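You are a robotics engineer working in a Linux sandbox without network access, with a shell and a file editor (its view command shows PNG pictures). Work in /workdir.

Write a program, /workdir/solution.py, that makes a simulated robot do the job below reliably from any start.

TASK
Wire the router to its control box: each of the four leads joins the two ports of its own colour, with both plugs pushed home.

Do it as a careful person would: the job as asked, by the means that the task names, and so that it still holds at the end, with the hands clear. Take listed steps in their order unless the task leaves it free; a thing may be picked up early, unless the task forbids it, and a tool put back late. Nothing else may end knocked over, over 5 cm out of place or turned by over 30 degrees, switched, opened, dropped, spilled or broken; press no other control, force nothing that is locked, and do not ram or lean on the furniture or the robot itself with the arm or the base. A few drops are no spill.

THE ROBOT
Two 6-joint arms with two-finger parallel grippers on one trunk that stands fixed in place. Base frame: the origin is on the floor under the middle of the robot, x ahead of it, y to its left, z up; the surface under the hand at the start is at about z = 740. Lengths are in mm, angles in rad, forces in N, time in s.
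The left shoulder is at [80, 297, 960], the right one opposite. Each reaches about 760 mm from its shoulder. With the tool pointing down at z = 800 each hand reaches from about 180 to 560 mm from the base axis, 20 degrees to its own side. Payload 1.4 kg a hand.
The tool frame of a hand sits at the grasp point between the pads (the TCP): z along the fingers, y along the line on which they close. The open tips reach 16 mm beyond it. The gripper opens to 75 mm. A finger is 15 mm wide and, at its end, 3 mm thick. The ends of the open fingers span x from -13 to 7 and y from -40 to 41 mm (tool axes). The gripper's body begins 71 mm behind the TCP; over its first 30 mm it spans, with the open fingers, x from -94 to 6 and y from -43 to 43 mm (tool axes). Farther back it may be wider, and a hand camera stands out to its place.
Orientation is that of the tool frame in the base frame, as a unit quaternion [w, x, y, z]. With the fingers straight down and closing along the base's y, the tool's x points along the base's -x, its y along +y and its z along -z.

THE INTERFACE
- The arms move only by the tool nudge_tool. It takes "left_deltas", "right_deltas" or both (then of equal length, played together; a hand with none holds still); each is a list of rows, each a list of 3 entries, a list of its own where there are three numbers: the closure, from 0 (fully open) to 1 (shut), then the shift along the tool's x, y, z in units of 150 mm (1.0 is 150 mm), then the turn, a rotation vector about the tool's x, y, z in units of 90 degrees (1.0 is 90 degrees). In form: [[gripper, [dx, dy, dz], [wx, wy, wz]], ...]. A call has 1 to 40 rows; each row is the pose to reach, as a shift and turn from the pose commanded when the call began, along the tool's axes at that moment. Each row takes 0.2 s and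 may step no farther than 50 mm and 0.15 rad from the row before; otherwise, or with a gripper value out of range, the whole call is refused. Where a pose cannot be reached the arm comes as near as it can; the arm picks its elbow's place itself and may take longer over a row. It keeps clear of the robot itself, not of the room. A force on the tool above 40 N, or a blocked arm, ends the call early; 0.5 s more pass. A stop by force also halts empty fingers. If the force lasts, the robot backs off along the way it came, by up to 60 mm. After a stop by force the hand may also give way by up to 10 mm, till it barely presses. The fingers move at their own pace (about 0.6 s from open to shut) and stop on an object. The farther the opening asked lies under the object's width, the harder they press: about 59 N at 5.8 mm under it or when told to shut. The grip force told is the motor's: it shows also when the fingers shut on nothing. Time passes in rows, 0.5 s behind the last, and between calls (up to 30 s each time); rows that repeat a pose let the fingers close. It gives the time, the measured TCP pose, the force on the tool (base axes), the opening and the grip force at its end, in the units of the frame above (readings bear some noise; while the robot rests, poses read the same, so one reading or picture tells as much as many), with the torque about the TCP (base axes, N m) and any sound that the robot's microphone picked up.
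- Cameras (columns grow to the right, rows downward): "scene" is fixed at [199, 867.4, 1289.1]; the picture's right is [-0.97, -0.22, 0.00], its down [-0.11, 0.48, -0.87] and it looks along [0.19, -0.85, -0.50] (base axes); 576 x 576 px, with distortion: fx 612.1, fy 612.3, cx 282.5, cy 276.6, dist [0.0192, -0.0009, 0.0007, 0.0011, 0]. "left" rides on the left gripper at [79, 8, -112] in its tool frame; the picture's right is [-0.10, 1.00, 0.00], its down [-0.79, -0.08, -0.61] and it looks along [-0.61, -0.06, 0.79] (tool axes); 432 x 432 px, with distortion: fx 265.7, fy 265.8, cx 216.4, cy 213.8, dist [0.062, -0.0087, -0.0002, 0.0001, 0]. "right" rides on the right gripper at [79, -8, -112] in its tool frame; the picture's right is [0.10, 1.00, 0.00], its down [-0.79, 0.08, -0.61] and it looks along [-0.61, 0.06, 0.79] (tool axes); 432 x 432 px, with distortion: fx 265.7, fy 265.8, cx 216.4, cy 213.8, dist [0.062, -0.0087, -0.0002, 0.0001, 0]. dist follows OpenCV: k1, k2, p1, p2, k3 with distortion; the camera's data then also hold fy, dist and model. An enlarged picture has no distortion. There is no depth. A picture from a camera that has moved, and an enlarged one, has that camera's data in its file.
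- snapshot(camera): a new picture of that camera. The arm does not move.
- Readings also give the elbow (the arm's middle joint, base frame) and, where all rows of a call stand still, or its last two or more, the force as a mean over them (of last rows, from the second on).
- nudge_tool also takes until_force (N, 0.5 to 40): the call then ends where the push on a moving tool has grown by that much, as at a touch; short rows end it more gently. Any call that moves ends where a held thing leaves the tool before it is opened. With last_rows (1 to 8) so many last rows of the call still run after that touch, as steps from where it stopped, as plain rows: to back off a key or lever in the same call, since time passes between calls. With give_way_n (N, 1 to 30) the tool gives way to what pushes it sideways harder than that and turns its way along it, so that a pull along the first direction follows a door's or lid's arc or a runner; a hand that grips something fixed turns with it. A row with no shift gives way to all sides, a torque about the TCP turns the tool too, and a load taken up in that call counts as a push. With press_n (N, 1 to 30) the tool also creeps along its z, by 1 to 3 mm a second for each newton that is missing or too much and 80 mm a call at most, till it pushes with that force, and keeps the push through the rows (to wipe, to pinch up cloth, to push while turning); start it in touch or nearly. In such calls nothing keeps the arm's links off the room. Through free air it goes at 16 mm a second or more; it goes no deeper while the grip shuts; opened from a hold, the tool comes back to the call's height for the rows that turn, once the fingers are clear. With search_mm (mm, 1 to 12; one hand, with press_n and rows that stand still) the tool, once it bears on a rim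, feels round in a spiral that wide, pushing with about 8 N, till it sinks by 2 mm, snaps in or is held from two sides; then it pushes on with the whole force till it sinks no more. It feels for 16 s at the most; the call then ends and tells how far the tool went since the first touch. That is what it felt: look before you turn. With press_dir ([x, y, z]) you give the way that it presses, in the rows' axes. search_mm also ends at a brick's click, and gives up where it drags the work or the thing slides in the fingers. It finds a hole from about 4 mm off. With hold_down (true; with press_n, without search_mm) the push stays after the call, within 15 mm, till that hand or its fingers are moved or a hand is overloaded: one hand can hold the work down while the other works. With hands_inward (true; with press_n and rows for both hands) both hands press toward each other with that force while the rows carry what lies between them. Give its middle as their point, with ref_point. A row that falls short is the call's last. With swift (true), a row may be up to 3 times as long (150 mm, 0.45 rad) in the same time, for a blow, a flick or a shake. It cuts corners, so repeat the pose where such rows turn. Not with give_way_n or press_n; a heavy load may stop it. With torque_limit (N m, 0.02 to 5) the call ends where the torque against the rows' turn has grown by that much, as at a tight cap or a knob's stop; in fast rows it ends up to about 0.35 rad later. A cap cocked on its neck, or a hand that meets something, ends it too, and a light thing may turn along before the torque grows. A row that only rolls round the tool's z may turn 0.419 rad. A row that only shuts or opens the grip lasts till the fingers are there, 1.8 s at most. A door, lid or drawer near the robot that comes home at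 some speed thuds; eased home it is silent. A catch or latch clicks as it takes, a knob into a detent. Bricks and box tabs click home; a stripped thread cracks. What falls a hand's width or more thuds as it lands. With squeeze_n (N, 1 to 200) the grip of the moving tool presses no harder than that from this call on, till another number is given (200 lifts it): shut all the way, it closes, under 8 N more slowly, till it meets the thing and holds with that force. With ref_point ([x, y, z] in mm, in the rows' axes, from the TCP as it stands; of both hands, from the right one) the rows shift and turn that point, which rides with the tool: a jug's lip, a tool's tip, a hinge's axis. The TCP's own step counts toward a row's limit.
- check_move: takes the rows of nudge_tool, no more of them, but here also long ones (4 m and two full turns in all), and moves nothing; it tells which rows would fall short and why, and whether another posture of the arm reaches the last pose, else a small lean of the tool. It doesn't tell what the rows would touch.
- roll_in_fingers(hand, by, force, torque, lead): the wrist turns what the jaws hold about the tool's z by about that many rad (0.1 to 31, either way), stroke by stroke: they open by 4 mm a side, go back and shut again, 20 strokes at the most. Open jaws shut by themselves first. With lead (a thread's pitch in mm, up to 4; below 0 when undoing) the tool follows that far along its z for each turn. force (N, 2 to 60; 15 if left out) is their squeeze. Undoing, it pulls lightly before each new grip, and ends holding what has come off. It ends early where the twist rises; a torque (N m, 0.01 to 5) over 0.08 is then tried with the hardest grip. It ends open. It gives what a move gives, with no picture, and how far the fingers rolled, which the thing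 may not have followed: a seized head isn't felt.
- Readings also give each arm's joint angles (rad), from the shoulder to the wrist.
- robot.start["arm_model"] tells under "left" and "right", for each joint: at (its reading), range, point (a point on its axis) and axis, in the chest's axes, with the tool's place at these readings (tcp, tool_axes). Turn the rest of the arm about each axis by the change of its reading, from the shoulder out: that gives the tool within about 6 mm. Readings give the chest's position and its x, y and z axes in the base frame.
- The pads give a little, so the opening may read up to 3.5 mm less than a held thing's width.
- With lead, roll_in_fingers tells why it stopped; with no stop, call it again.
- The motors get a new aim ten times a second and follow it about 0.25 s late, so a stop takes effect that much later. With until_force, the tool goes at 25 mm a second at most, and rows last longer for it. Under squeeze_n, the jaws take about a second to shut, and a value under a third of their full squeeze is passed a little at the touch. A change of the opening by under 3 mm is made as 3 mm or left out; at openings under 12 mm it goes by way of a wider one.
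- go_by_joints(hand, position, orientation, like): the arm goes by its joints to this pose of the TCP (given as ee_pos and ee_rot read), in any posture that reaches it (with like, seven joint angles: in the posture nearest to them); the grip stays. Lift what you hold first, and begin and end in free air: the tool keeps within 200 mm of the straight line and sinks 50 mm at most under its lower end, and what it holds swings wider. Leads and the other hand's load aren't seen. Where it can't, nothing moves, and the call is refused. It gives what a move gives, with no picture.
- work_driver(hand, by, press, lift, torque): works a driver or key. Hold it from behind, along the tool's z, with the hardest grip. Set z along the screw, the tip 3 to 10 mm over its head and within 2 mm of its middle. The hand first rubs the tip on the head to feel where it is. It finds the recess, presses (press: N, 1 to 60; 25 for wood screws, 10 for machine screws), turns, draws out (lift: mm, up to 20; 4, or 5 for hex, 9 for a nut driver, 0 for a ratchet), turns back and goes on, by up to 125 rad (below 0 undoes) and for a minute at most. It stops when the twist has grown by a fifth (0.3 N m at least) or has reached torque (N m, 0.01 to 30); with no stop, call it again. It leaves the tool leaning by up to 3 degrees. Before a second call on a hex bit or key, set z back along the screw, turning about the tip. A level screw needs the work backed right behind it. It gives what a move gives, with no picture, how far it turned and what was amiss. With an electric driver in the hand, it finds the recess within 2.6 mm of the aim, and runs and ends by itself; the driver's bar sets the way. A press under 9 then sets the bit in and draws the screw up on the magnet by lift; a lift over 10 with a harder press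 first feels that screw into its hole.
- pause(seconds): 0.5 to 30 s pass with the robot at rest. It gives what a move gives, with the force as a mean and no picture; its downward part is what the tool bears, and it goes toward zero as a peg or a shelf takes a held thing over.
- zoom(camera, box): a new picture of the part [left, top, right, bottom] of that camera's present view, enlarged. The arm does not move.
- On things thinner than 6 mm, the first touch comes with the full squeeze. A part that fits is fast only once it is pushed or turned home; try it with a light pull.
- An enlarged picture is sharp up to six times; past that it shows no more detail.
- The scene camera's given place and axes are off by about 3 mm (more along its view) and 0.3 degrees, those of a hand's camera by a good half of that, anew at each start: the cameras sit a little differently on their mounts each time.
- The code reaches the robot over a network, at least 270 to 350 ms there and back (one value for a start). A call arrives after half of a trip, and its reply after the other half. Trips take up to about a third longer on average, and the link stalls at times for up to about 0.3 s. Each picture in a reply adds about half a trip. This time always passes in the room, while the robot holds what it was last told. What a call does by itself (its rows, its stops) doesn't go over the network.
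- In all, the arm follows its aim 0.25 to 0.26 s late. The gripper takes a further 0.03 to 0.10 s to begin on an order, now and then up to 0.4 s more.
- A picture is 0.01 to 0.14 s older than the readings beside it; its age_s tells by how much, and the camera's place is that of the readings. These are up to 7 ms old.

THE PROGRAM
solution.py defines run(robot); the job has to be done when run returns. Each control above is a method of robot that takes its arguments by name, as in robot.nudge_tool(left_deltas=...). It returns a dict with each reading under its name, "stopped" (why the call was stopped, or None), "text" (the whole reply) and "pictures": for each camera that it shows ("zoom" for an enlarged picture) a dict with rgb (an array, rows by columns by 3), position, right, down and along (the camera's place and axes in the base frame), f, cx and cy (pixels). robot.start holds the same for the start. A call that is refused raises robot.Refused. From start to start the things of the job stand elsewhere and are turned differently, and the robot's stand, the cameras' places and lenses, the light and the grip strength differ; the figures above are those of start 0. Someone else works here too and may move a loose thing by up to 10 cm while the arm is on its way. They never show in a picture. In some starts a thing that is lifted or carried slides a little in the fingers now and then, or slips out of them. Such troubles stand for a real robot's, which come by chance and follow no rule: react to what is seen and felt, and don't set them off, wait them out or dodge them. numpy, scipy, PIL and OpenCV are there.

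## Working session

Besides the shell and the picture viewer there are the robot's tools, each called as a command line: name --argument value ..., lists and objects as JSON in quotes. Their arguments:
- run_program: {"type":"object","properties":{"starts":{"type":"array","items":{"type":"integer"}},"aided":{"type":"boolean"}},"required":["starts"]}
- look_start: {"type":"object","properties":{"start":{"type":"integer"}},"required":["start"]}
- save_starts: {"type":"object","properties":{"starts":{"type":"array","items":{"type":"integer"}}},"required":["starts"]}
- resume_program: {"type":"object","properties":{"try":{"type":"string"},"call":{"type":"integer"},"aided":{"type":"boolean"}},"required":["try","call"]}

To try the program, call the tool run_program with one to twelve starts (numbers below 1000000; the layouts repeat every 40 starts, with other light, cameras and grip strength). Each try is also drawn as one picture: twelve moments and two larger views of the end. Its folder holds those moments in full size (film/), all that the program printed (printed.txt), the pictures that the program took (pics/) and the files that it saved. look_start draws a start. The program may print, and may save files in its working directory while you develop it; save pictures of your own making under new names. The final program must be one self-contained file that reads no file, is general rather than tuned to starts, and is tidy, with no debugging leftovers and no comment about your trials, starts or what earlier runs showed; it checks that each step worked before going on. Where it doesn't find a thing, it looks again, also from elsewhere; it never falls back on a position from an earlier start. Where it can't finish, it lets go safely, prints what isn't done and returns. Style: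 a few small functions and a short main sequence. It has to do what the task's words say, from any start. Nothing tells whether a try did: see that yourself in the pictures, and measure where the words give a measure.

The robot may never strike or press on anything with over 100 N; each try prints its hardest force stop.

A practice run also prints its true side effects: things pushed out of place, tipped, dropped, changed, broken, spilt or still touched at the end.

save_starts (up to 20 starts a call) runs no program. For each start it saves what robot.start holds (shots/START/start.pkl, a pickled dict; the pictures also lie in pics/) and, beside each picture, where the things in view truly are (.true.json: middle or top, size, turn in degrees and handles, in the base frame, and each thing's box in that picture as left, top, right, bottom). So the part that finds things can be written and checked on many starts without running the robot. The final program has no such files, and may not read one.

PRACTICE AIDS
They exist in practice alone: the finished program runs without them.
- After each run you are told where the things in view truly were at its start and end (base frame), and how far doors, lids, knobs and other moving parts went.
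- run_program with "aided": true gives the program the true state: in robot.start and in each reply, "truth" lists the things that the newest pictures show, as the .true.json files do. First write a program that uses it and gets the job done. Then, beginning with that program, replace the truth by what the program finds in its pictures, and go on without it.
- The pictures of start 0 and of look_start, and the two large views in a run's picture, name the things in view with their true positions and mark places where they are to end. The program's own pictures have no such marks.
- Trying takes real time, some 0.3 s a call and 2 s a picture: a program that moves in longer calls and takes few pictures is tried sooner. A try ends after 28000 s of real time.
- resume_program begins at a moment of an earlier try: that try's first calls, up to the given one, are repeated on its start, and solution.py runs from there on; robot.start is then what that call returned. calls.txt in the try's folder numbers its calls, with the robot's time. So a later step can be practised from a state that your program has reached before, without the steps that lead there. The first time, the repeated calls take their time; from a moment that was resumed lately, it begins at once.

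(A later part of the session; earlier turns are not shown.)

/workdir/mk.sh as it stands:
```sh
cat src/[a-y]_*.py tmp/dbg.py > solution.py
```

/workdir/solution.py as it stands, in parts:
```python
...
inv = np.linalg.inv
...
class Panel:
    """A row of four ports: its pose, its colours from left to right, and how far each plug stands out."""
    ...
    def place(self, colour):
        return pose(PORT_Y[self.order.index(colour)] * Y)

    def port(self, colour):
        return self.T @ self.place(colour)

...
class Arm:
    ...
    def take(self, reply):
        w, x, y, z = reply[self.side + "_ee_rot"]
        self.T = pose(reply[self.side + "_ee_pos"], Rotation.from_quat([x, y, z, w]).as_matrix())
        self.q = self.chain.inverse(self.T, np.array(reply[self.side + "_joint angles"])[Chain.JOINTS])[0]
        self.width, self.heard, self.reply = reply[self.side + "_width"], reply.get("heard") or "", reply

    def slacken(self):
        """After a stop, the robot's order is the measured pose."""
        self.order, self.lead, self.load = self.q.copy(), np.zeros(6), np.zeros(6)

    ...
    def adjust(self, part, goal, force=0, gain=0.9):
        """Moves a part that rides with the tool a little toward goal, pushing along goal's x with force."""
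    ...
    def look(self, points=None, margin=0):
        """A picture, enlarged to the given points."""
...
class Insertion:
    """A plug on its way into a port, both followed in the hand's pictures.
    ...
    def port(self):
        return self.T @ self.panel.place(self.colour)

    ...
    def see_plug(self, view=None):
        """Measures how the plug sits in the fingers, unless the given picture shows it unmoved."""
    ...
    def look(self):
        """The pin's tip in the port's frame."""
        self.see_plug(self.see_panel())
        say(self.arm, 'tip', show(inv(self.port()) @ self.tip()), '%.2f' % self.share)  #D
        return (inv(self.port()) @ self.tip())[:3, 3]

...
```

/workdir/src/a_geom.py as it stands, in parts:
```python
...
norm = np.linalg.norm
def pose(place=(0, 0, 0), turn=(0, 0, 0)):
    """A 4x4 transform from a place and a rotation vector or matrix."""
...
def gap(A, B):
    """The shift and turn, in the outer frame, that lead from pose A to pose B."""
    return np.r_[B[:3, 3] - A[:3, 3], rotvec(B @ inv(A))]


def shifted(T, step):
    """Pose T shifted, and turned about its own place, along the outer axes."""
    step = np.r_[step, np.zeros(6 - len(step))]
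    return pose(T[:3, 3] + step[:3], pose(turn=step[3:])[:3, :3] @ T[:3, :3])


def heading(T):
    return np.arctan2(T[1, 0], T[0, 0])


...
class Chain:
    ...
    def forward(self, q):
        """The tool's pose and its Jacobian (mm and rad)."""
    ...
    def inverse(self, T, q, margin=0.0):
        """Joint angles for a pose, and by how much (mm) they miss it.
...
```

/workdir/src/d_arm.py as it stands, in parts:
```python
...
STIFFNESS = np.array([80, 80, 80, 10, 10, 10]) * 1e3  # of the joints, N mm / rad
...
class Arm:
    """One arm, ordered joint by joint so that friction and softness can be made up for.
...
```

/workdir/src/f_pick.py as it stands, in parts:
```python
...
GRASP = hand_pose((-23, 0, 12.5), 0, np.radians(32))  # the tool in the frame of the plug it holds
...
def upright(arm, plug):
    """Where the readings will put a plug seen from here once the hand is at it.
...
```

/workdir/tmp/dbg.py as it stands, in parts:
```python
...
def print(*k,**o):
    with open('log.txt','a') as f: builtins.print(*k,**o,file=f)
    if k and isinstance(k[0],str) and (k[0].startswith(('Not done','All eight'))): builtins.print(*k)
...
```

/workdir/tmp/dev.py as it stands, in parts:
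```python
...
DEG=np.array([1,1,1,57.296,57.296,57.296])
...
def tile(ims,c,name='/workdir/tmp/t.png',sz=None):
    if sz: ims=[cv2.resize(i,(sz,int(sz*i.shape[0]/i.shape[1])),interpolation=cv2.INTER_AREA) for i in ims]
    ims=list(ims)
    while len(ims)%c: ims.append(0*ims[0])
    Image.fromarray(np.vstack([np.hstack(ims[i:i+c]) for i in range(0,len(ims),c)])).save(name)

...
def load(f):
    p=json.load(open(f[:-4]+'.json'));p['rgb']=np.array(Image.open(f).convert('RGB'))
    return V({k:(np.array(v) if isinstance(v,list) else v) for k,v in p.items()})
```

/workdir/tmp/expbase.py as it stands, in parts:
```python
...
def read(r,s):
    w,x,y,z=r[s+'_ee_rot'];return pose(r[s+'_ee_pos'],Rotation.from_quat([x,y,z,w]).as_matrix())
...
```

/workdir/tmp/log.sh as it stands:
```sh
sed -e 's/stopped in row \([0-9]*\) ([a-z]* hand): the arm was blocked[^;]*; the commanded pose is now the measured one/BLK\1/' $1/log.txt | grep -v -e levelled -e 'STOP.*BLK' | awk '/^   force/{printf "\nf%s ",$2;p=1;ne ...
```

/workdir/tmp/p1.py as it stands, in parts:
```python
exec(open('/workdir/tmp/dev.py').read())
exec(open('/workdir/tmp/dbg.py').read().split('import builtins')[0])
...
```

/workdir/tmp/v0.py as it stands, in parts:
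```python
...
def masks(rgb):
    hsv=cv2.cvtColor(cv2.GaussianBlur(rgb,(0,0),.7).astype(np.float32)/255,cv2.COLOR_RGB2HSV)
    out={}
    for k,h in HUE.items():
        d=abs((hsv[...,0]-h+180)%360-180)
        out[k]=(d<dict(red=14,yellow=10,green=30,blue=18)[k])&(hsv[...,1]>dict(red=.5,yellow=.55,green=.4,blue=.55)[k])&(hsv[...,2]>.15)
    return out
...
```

View /workdir/tmp/t.png

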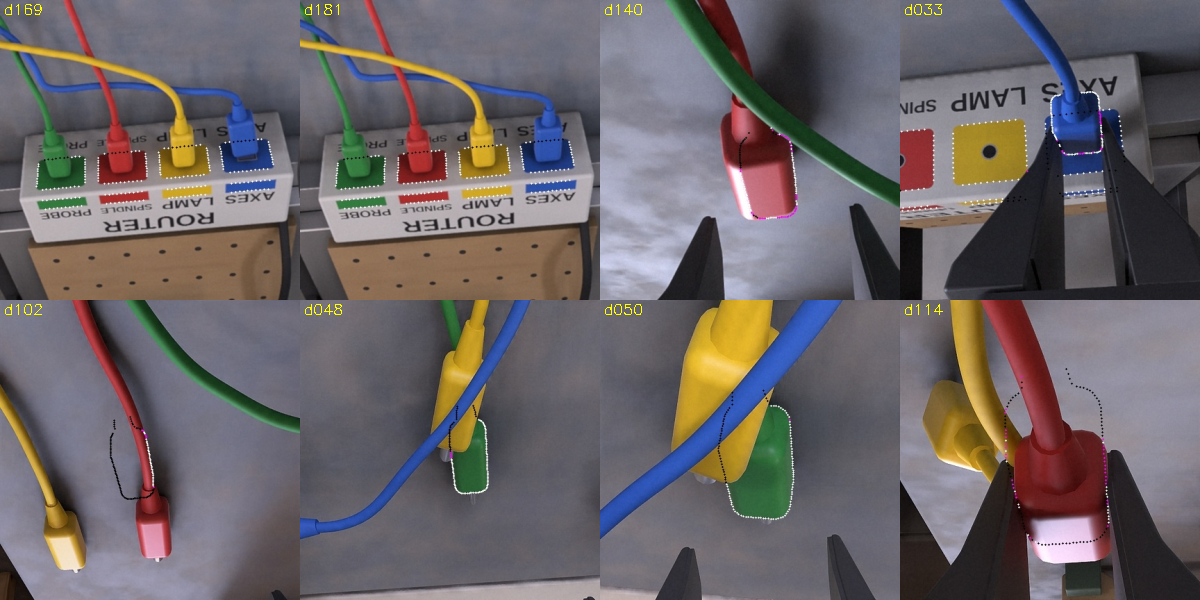

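```bash
cd /workdir && sh tmp/log.sh runs/018_start12 | sed -n '/== blue left/,/f8 \[32\]/p' | tail -n +13 | cut -c1-120; cat > tmp/r2.py <<'EOF'
exec(open('/workdir/tmp/dev.py').read())
import re
D=[];S=[]
def P(m): 
    v=[float(x) for x in m.replace('|','').split()];return pose(v[:3],Rotation.from_euler('xyz',v[3:],degrees=True).as_matrix())
class A: pass
for f in sorted(glob.glob('runs/01[78]*/log.txt')):
    t=open(f).read()
    for m in re.finditer(r'plug \w+ ([\d.]+) \(([^)]*)\)\ncosts[^\n]*\n(?:\d+s[^\n]*\n)*\[\d+\] plug \w+ ([\d.]+) \(([^)]*)\)\nway[^\n]*\n\[\d+\] plug \w+ ([\d.]+) \(([^)]*)\)\n\[\d+\] plug \w+ ([\d.]+) \(([^)]*)\)',t):
        if float(m[1])<.5: continue
        s,h,h2,h3=(P(m[k]) for k in (2,4,6,8));a=A();a.T=pose(np.r_[s[:2,3],748],heading(s)*Z)@pose((-35,0,100))@GRASP
        u=upright(a,h);a.T=shifted(u,50*Z)@GRASP;u2=upright(a,h2)
        D.append([norm(gap(s,h)[:2]),norm(gap(s,u)[:2]),norm(gap(s,h3)[:2]),norm(gap(u,h2)[:3]),norm(gap(h,h2)[:3]),norm(gap(u2,h3)[:3]),norm(gap(h2,h3)[:3])]);S.append([float(m[k]) for k in (1,3,5,7)])
D=np.array(D);print(len(D));print(np.percentile(D,[50,90,97,100],axis=0));print(np.percentile(S,[0,3,10,50],axis=0))
EOF
python3 tmp/r2.py
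```

```text
[9] held 0.75 (-0.3 1.9 -0.0 | -0.7 -0.0 0.7)
[10] [11] held 0.65 (-1.0 2.1 0.3 | -0.8 0.3 1.1)
[12] 74s l tip (-24.3 -0.5 -4.1 | -0.2 0.4 0.4) 0.33 F [1. 1. 3.] w 17.0  
[13] 76s l tip (-11.8 0.3 2.2 | 0.0 -1.1 -0.3) 0.40 F [-4. -1.  1.] w 17.0  
[14] 78s l tip (-7.8 0.3 -1.0 | -0.0 -1.0 -0.2) 0.39 F [-6.  1.  1.] w 17.0  
[15] 81s l tip (-4.3 0.1 0.6 | -0.0 -0.3 -0.1) 0.42 F [-7.  0.  0.] w 17.0  
[16] 83s l tip (2.2 -0.2 -0.5 | -0.0 -0.1 -0.1) 0.44 F [-7.  0.  2.] w 17.0  
f10 [17] 86s l tip (7.7 0.3 -0.2 | 0.1 -0.8 0.2) 0.47 F [-14.   1.  -0.] w 17.0  
f19 [18] 90s l tip (9.4 0.3 -0.2 | 0.3 -1.1 0.1) 0.47 F [-0.  0. -1.] w 16.8 BLK8 
f25 [19] 95s l tip (11.4 0.5 -0.0 | 0.3 -1.7 0.2) 0.48 F [ 2.  0. -2.] w 16.8 BLK17 
f30 [20] 100s l tip (11.7 0.4 -0.0 | 0.2 -1.8 0.1) 0.48 F [ 1.  0. -2.] w 16.8 BLK16 
f34 [21] 104s l tip (11.8 0.4 -0.0 | 0.2 -1.8 0.2) 0.48 F [ 1. -0. -2.] w 16.8 BLK16 
109s l STOP F [ 0. -0. -2.] w 16.8 stopped in row 7 (left hand): the force on the tool passed its limit at 40 N (the rea
[22] 112s l tip (-16.5 0.5 2.9 | 0.1 -0.8 0.3) 0.38 F [-0.  0. -3.] w 16.8  
[23] 114s l tip (-11.2 -0.8 -2.5 | 0.2 0.2 -0.0) 0.36 F [-7.  1.  1.] w 16.8  
[24] 116s l tip (-6.8 -0.6 -0.6 | 0.3 0.2 -0.2) 0.40 F [-7. -0.  1.] w 16.8  
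[25] 119s l tip (-6.6 -0.6 -0.9 | 0.4 0.2 -0.4) 0.40 F [-6. -1.  1.] w 16.8  
[26] [27] held 0.7 (-1.7 2.1 -1.5 | -0.5 6.8 0.9)
121s l tip (-3.0 -0.4 -2.9 | 0.5 6.3 -0.1) 0.42 F [-7.  1.  1.] w 16.8  
[28] 124s l tip (-2.2 -0.7 0.0 | 0.3 2.1 0.4) 0.45 F [ 6.  1. -3.] w 16.8  
[29] 126s l tip (0.2 0.0 1.3 | 0.9 0.7 -0.0) 0.46 F [ 7.  0. -3.] w 16.8  
[30] 128s l tip (0.3 -0.2 0.6 | 0.7 -0.1 0.2) 0.47 F [ 6.  2. -3.] w 16.8  
[31] 131s l tip (0.1 -0.2 0.2 | 0.7 -0.5 0.2) 0.47 F [ 6. -0. -4.] w 16.8  
f8 [32] 134s l tip (2.0 -0.1 1.6 | 0.5 -1.1 0.7) 0.47 F [ 1.  0. -1.] w 16.8 BLK7 
144
[[ 8.52  6.05  7.11  4.14  3.01  1.87  1.27]
 [20.47 14.6  18.36  7.75  4.67  3.96  3.3 ]
 [26.92 20.94 22.47  9.7   5.37  5.14  4.19]
 [35.38 25.38 55.78 11.39  6.62 51.2  48.54]]
[[0.54 0.35 0.36 0.34]
 [0.82 0.39 0.41 0.37]
 [0.93 0.8  0.81 0.69]
 [1.   1.   0.98 0.96]]
```

```bash
cd /workdir && cat > tmp/r3.py <<'EOF'
exec(open('/workdir/tmp/dev.py').read())
class R: pass
r=R();r.start=pickle.load(open('/workdir/shots/12/start.pkl','rb'))
for side,p in (('left',(490,319)),('left',(540,419)),('left',(490,181)),('right',(490,-47)),('right',(490,-139)),('left',(490,53))):
    a=Arm(r,side);T=pose((*p,785))@GRASP;q=a.chain.inverse(T,a.chain.at,0.05)[0];J=a.chain.forward(q)[1]
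    J[:3]+=np.cross(J[3:].T,np.array([p[0]+10,p[1],785])-T[:3,3]).T
    l=J[0]*25/STIFFNESS
    print(side,p,'q',q,'load',l,'rows',int(abs(l).max()/.04)+1,'cmd',gap(T,a.chain.forward(q+l)[0])*DEG)
EOF
python3 tmp/r3.py; grep -h "STOP" runs/018_start12/log.txt | head -5 | cut -c1-260; grep -n -E " (8[0-9]|9[0-9]|10[0-9])\.[0-9] s" runs/018_start12/calls.txt | tr '\n' ';'
```

```text
left (490, 319) q [-0.05  0.45  2.12  0.01  1.54 -0.05] load [ 0.01 -0.05 -0.13 -0.6  -0.02  0.  ] rows 15 cmd [149.3    1.34 171.59   1.56 -44.77  -1.27]
left (540, 419) q [-0.28  0.65  1.78  0.18  1.42 -0.24] load [ 0.04 -0.05 -0.12 -0.58 -0.11  0.  ] rows 15 cmd [143.37   0.05 164.51   7.54 -42.15  -6.97]
left (490, 181) q [0.32 0.5  2.02 0.08 1.74 0.28] load [-0.04 -0.05 -0.12 -0.57  0.12  0.  ] rows 15 cmd [145.94  -5.7  160.44  -8.57 -41.86   7.6 ]
right (490, -47) q [0.62 0.7  1.67 0.3  1.88 0.54] load [-0.08 -0.04 -0.1  -0.49  0.23  0.  ] rows 13 cmd [140.39  -2.86 133.03  11.98 -35.54 -13.8 ]
right (490, -139) q [0.42 0.55 1.94 0.13 1.79 0.37] load [-0.05 -0.05 -0.11 -0.55  0.16  0.  ] rows 14 cmd [143.84   5.07 152.44  10.38 -39.91  -9.86]
left (490, 53) q [0.61 0.69 1.7  0.28 1.88 0.53] load [-0.08 -0.04 -0.1  -0.5   0.22  0.  ] rows 13 cmd [140.45   2.12 134.3  -11.97 -35.79  13.59]
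90s l STOP F [-0.  0. -1.] w 16.8 stopped in row 8 (left hand): the arm was blocked; the commanded pose is now the measured one 
95s l STOP F [ 2.  0. -2.] w 16.8 stopped in row 17 (left hand): the arm was blocked; the commanded pose is now the measured one 
100s l STOP F [ 1.  0. -2.] w 16.8 stopped in row 16 (left hand): the arm was blocked; the commanded pose is now the measured one 
104s l STOP F [ 1. -0. -2.] w 16.8 stopped in row 16 (left hand): the arm was blocked; the commanded pose is now the measured one 
109s l STOP F [ 0. -0. -2.] w 16.8 stopped in row 7 (left hand): the force on the tool passed its limit at 40 N (the readings are from after the stop); the commanded pose is now the measured one 
50:50 80.7 s nudge_tool;51:51 81.0 s zoom;52:52 82.8 s nudge_tool;53:53 83.2 s zoom;54:54 86.0 s nudge_tool;55:55 86.3 s zoom;56:56 89.9 s nudge_tool;57:57 90.3 s zoom;58:58 94.8 s nudge_tool;59:59 95.2 s zoom;60:60 99.6 s nudge_tool;61:61 99.9 s zoom;62:62 104.4 s nudge_tool;63:63 104.7 s zoom;64:64 106.8 s nudge_tool;65:65 109.0 s nudge_tool;
```

```bash
cd /workdir && cat > tmp/exp.py <<'EOF'


def run(robot):
    import pickle
    now=robot.start; robot.start=pickle.load(open('/workdir/shots/12/start.pkl','rb'))
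    arm=Arm(robot,'left'); arm.take(now); arm.slacken(); arm.opening=0
    panel=Panel(pose((490,250,785)),('blue','yellow','red','green'))
    ins=Insertion(arm,panel,'blue'); ins.held=inv(GRASP)@pose((-1,2.1,.3)); ins.see_plug()
    ins.T=arm.T@ins.held@pose(3.6*X)@inv(panel.place('blue'))
    ins.look()
    for force in (25,25,30):
        tip=(inv(ins.port())@ins.tip())[:3,3]
        print('   force',force)
        arm.adjust(ins.tip(),ins.port()@pose(tip+ADV*X,np.radians(PITCH)*Y),force,GAIN)
        s=arm.heard
        ins.look()
        if s: break
    builtins.print(open('log.txt').read())
ADV,PITCH,GAIN=4,1.5,0.9
EOF
sh mk.sh; cat tmp/exp.py >> solution.py
```

```text
(no output)
```

resume_program --try "018_start12" --call 57

```text
start 12: the program ran to its end; ended at 97 s after 4 calls; force stops 0; side effects: cn blue lead a is still touched; picture: runs/019_start12/film.png
truly, at the start (base frame, mm): yellow lead middle [297.0, 108.0, 743.0]; yellow plug middle [311.0, 367.0, 748.0], turned -3.0 degrees; yellow plug middle [282.0, -151.0, 748.0], turned 177.0 degrees; red lead middle [352.0, 141.0, 744.0]; red plug middle [351.0, 401.0, 748.0], turned 0.0 degrees; red plug middle [377.0, -114.0, 748.0], turned -162.0 degrees; green lead middle [366.0, 70.0, 743.0]; green plug middle [394.0, 330.0, 748.0], turned -6.0 degrees; green plug middle [344.0, -190.0, 748.0], turned -178.0 degrees; blue lead middle [446.0, 64.0, 743.0]; blue plug middle [433.0, 325.0, 748.0], turned 3.0 degrees; blue plug middle [460.0, -197.0, 748.0], turned -177.0 degrees; side slat middle [410.0, -418.0, 763.0], turned 0.0 degrees; side slat middle [410.0, -456.0, 763.0], turned 0.0 degrees; side slat middle [410.0, -380.0, 763.0], turned 0.0 degrees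; short divider middle [430.0, -325.0, 789.0], turned 0.0 degrees
truly, at the end (base frame, mm): yellow lead middle [297.0, 108.0, 743.0]; yellow plug middle [311.0, 367.0, 748.0], turned -3.0 degrees; yellow plug middle [282.0, -151.0, 748.0], turned 177.0 degrees; red lead middle [352.0, 141.0, 744.0]; red plug middle [351.0, 401.0, 748.0], turned 0.0 degrees; red plug middle [377.0, -114.0, 748.0], turned -162.0 degrees; green lead middle [366.0, 70.0, 743.0]; green plug middle [394.0, 330.0, 748.0], turned -6.0 degrees; green plug middle [344.0, -190.0, 748.0], turned -178.0 degrees; blue lead middle [371.0, 156.0, 751.0]; blue plug middle [474.0, 319.0, 784.0], turned -90.0 degrees; blue plug middle [433.0, -84.0, 748.0], turned -159.0 degrees; side slat middle [410.0, -456.0, 763.0], turned 0.0 degrees; side slat middle [410.0, -418.0, 763.0], turned 0.0 degrees; side slat middle [410.0, -380.0, 763.0], turned 0.0 degrees; short divider middle [430.0, -325.0, 789.0], turned 0.0 degrees
[1] held 0.71 (-0.9 2.0 -0.0 | -0.7 0.7 0.8)
[2] 90s l tip (9.4 0.2 -0.6 | 0.4 -0.6 -0.1) 0.47 F [-0. -1. -0.] w 16.8  
   force 25
97s l STOP F [ 0.  0. -1.] w 16.8 stopped in row 17 (left hand): the arm was blocked; the commanded pose is now the measured one snap
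[3] 97s l tip (13.7 0.3 -0.5 | 0.3 -0.5 -0.0) 0.49 F [ 0.  0. -1.] w 16.8 stopped in row 17 (left hand): the arm was blocked; the commanded pose is now the measured one snap
```

```bash
cd /workdir && cat > tmp/r4.py <<'EOF'
import re,glob,sys,numpy as np,collections
np.set_printoptions(precision=1,suppress=True,linewidth=170)
D=collections.defaultdict(list)
for f in sorted(sum((glob.glob(f'runs/{p}*/log.txt') for p in sys.argv[1:]),[])):
    F=None
    for l in open(f):
        if l.startswith('====='): c=l.split()[1];c='red' if c=='yellow' else c
        if l.startswith('   force'): F=int(l.split()[1])
        m=re.search(r'tip \(([^)]*)\)',l)
        if m and F:
            v=[float(x) for x in m[1].replace('|','').split()]
            D[c,F,'snap' in l].append([v[0],np.hypot(v[1],v[2]),v[4]]);F=None
for k in sorted(D):
    a=np.array(D[k]);print(k,len(a),'depth',np.percentile(a[:,0],[0,5,50,100]),'lat',np.percentile(a[:,1],[50,95,100]),'pitch',np.percentile(a[:,2],[0,50,100]))
EOF
python3 tmp/r4.py 017 018
```

```text
('blue', 8, False) 22 depth [2.  3.8 4.4 6.9] lat [0.3 0.6 1.6] pitch [-1.1 -0.2  0.6]
('blue', 10, False) 35 depth [2.  4.6 7.5 8.2] lat [0.3 0.6 1.6] pitch [-1.7 -0.6  0.4]
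('blue', 19, False) 32 depth [ 1.6  8.7  9.3 13.5] lat [0.3 0.6 1. ] pitch [-1.7 -0.9  0. ]
('blue', 19, True) 3 depth [13.  13.  13.3 13.5] lat [0.4 0.4 0.4] pitch [-1.2 -0.8 -0.7]
('blue', 25, False) 6 depth [ 3.   4.8 11.4 13.4] lat [0.3 0.5 0.5] pitch [-1.8 -1.4 -0.5]
('blue', 25, True) 23 depth [12.7 12.9 13.3 14.4] lat [0.3 0.5 0.6] pitch [-2.3 -1.4 -0.8]
('blue', 30, False) 3 depth [ 7.7  8.1 11.7 11.8] lat [0.3 0.4 0.4] pitch [-2.1 -1.8 -1.6]
('blue', 30, True) 2 depth [13.  13.  13.2 13.5] lat [0.3 0.3 0.3] pitch [-2.1 -1.7 -1.3]
('blue', 34, False) 2 depth [ 8.1  8.3  9.9 11.8] lat [0.3 0.4 0.4] pitch [-2.3 -2.  -1.8]
('blue', 34, True) 1 depth [13. 13. 13. 13.] lat [0.4 0.4 0.4] pitch [-2. -2. -2.]
('green', 8, False) 9 depth [4.4 4.5 5.4 8. ] lat [0.3 0.4 0.4] pitch [-3.1 -0.4  0. ]
('green', 10, False) 32 depth [ 5.2  5.5  8.4 12.4] lat [0.4 0.5 1.1] pitch [-2.7 -0.8 -0.2]
('green', 19, False) 27 depth [ 9.7  9.8 10.5 15. ] lat [0.4 0.6 0.6] pitch [-2.2 -1.2 -0.2]
('green', 19, True) 5 depth [13.4 13.5 14.6 18.6] lat [0.5 0.9 0.9] pitch [-2.8 -1.7 -1.5]
('green', 25, False) 1 depth [14.7 14.7 14.7 14.7] lat [0.5 0.5 0.5] pitch [-3.3 -3.3 -3.3]
('green', 25, True) 25 depth [13.4 13.7 14.6 15.4] lat [0.4 0.6 0.6] pitch [-3.1 -1.8  1.6]
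('red', 8, False) 60 depth [1.2 2.8 3.7 5.4] lat [0.2 0.5 0.6] pitch [-1.5 -0.2  1.1]
('red', 10, False) 64 depth [3.5 3.7 5.  7.2] lat [0.2 0.6 0.9] pitch [-1.5 -0.4  0.5]
('red', 19, False) 46 depth [ 5.7  5.8  6.6 13.7] lat [0.2 0.5 1. ] pitch [-1.8 -0.5  0.6]
('red', 19, True) 18 depth [10.1 10.1 10.6 11.3] lat [0.2 0.4 0.6] pitch [-1.5 -0.9 -0.6]
('red', 25, False) 3 depth [ 9.4  9.4  9.8 10.3] lat [0.3 0.4 0.4] pitch [-0.7 -0.7 -0.5]
('red', 25, True) 40 depth [ 9.8  9.9 10.7 11.3] lat [0.2 0.6 0.7] pitch [-2.4 -1.3 -0.3]
```

```bash
cd /workdir && for d in runs/017* runs/018*; do grep -E "tip|^=====|shut|held" $d/log.txt | awk -v d=${d#runs/} '/^=====/{if(last!="" && last!~/snap/) print d,c,prev2 "\n   " prev "\n   " last; c=$2 $3; last="";prev="";next} /tip/{prev2=prev;prev=last;last=$0} END{if(last!~/snap/) print d,c,prev2 "\n   " prev "\n   " last}' | sed 's/stopped in row/BLK/; s/(.* hand).*//' | cut -c1-120; done | head -44; grep -h -B4 "tip (18.6" runs/01[78]*/log.txt | cut -c1-120
```

```text
017_start1 yellowright [153] 753s l tip (2.8 2.0 -3.7 | 0.3 -0.0 0.7) 0.41 F [-7.  7.  0.] w 14.8  
   [154] 756s l tip (6.4 0.2 -0.4 | -0.4 -0.5 -0.4) 0.42 F [-12.   4.   1.] w 14.8  
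   [155] 759s l tip (11.4 0.2 -0.1 | -1.6 -1.1 -0.1) 0.44 F [-25.   8.  -1.] w 14.8  
017_start3 yellowleft [162] 838s l tip (2.7 1.0 -0.5 | 0.5 0.1 -0.0) 0.42 F [-9. -1.  1.] w 15.0  
   [163] 841s l tip (7.2 -0.2 -0.9 | 0.3 -0.5 -0.2) 0.45 F [-12.  -1.   0.] w 15.0  
   [164] 845s l tip (13.7 -0.2 -1.0 | 0.3 -1.6 0.1) 0.50 F [-29.  -2.  -0.] w 15.0  
017_start4 blueright [45] 244s r tip (2.0 0.7 0.3 | 0.3 -0.7 0.1) 0.63 F [-8. -2.  1.] w 16.7  
   [46] 248s r tip (7.7 -0.1 -0.1 | 0.6 -1.3 -0.3) 0.66 F [-17.  -3.  -0.] w 16.7  
   [47] 251s r tip (13.5 -0.1 0.0 | 0.7 -1.6 -0.6) 0.65 F [-28.  -4.  -2.] w 16.7  
018_start12 yellowright 806s r tip (4.2 0.2 0.2 | 0.0 -0.7 -0.6) 0.40 F [-17.  -3.  -2.] w 14.9  
   810s r tip (6.1 0.2 0.1 | 0.0 -0.4 -0.6) 0.41 F [-25.  -3.  -2.] w 14.9  
   814s r tip 
018_start13 greenleft 290s l tip (9.0 -0.0 -0.4 | -0.4 -1.0 0.3) 0.47 F [-16.   2.   0.] w 14.8  
   295s l tip (10.9 0.0 -0.3 | 0.4 -1.5 -0.0) 0.49 F [-25.   2.  -0.] w 14.8  
   299s l tip 
018_start18 redright [134] 701s l tip (4.0 0.2 0.3 | -0.8 -0.2 0.1) 0.38 F [-17.   3.   1.] w 15.1  
   [135] 704s l tip (5.7 0.3 0.3 | -0.6 -0.2 -0.3) 0.39 F [-26.   3.  -1.] w 15.1  
   707s l tip 
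018_start21 blueleft 
   [179] 837s l tip (7.3 -0.1 0.2 | -0.9 -1.7 -0.4) 0.44 F [-19.  -2.   0.] w 16.8  
   [180] 841s l tip 
018_start24 redright 522s l tip (3.3 0.2 0.2 | -0.3 0.0 0.1) 0.40 F [-13.   5.   2.] w 15.1  
   525s l tip (4.6 0.1 0.1 | -0.3 -0.1 0.1) 0.39 F [-15.   5.  -1.] w 15.1  
   529s l tip (10.6 0.1 0.0 | -0.7 -0.5 0.1) 0.42 F [-25.   6.   0.] w 15.1  
018_start33 greenright [44] 270s l tip (5.8 0.2 -0.1 | -2.4 -3.1 -0.7) 0.58 F [-7.  0.  2.] w 14.9  
   [45] 272s l tip (9.4 0.2 0.0 | -2.0 -2.7 -0.4) 0.61 F [-17.   7.   1.] w 14.9  
   [46] 276s l tip (15.0 0.2 0.1 | -1.5 -2.0 0.1) 0.62 F [-24.   6.  -1.] w 14.9  
018_start33 blueright [80] 441s l tip (7.6 0.5 -0.1 | -1.0 -0.8 0.4) 0.57 F [-15.   5.  -1.] w 17.0  
   [81] 444s l tip (10.4 0.4 -0.1 | -0.7 -1.0 0.3) 0.59 F [-25.   6.  -0.] w 17.0  
   [82] 447s l tip 
018_start5 yellowleft 780s l tip (5.0 0.3 0.1 | -0.0 -0.6 -0.4) 0.52 F [-17.   0.   1.] w 15.1  
   784s l tip (7.5 0.1 0.1 | -0.2 -0.7 -0.4) 0.54 F [-27.   0.  -1.] w 15.1  
   788s l tip 
018_start9 blueleft [17] 90s l tip (4.6 0.2 -0.1 | -0.3 -1.0 -0.3) 0.45 F [-14.   1.  -2.] w 16.8  
   [18] 93s l tip (7.9 0.1 -0.1 | -0.3 -0.9 -0.4) 0.46 F [-16.   1.  -1.] w 16.8  
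   [19] 96s l tip (13.3 0.1 0.1 | -0.3 -1.3 -0.3) 0.48 F [-28.   1.  -1.] w 16.8  
346s r tip (4.9 -0.6 -1.1 | -0.0 -1.2 -0.6) 0.45 F [-8. -3.  2.] w 15.0  
   force 10
[77] 350s r tip (12.4 1.0 -0.5 | 0.3 -2.3 -0.6) 0.51 F [-16.  -3.   0.] w 15.0  
   force 19
[78] 353s r tip (18.6 0.8 -0.4 | 0.1 -2.8 -0.6) 0.56 F [-23.  -3.  -2.] w 15.0  snap
```

```bash
cd /workdir && cat > tmp/f1.py <<'EOF'
exec(open('/workdir/tmp/dev.py').read())
def raw(run,n):
    d=cv2.imread(f'/workdir/runs/{run}/d{n:03d}.jpg');s=cv2.resize(d,(24,24),interpolation=cv2.INTER_AREA).astype(float)
    fs=sorted(glob.glob(f'/workdir/runs/{run}/pics/*.png'))
    e=[abs(cv2.resize(cv2.imread(f),(24,24),interpolation=cv2.INTER_AREA)-s).mean() for f in fs]
    return fs[int(np.argmin(e))]
EOF
cat > tmp/f2.py <<'EOF'
exec(open('/workdir/tmp/f1.py').read())
ims=[]
for run,n,pts in (('018_start8',102,[(155,242),(141,240)]),('018_start12',140,[(147,185),(170,185)]),('018_start5',114,[(165,235),(165,190)])):
    f=raw(run,n);v=load(f);print(f)
    for x,y in pts:
        x,y=int(x*1.44),int(y*1.44);print(v.rgb[y,x],v.hsv[y,x])
    ims+=[v.rgb.astype(np.uint8),np.dstack([v.masks['red']*255]*3).astype(np.uint8)]
tile(ims,6,sz=200)
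EOF
python3 tmp/f2.py; python3 - <<'EOF'
import json,glob
print(list(json.load(open(sorted(glob.glob('/workdir/runs/018_start8/pics/*.json'))[5])).keys()))
EOF
```

```text
/workdir/runs/018_start8/pics/340_zoom.png
[229. 154. 181.] [338.56   0.33   0.89]
[192.  68.  76.] [356.05   0.64   0.75]
/workdir/runs/018_start12/pics/403_zoom.png
[199. 120. 136.] [347.34   0.4    0.78]
[193. 104. 116.] [351.83   0.46   0.76]
/workdir/runs/018_start5/pics/365_zoom.png
[238. 211. 244.] [288.3    0.14   0.96]
[83. 17. 17.] [0.01 0.79 0.33]
['position', 'right', 'down', 'along', 'f', 'cx', 'cy', 'fy', 'dist', 'model', 'age_s']
```

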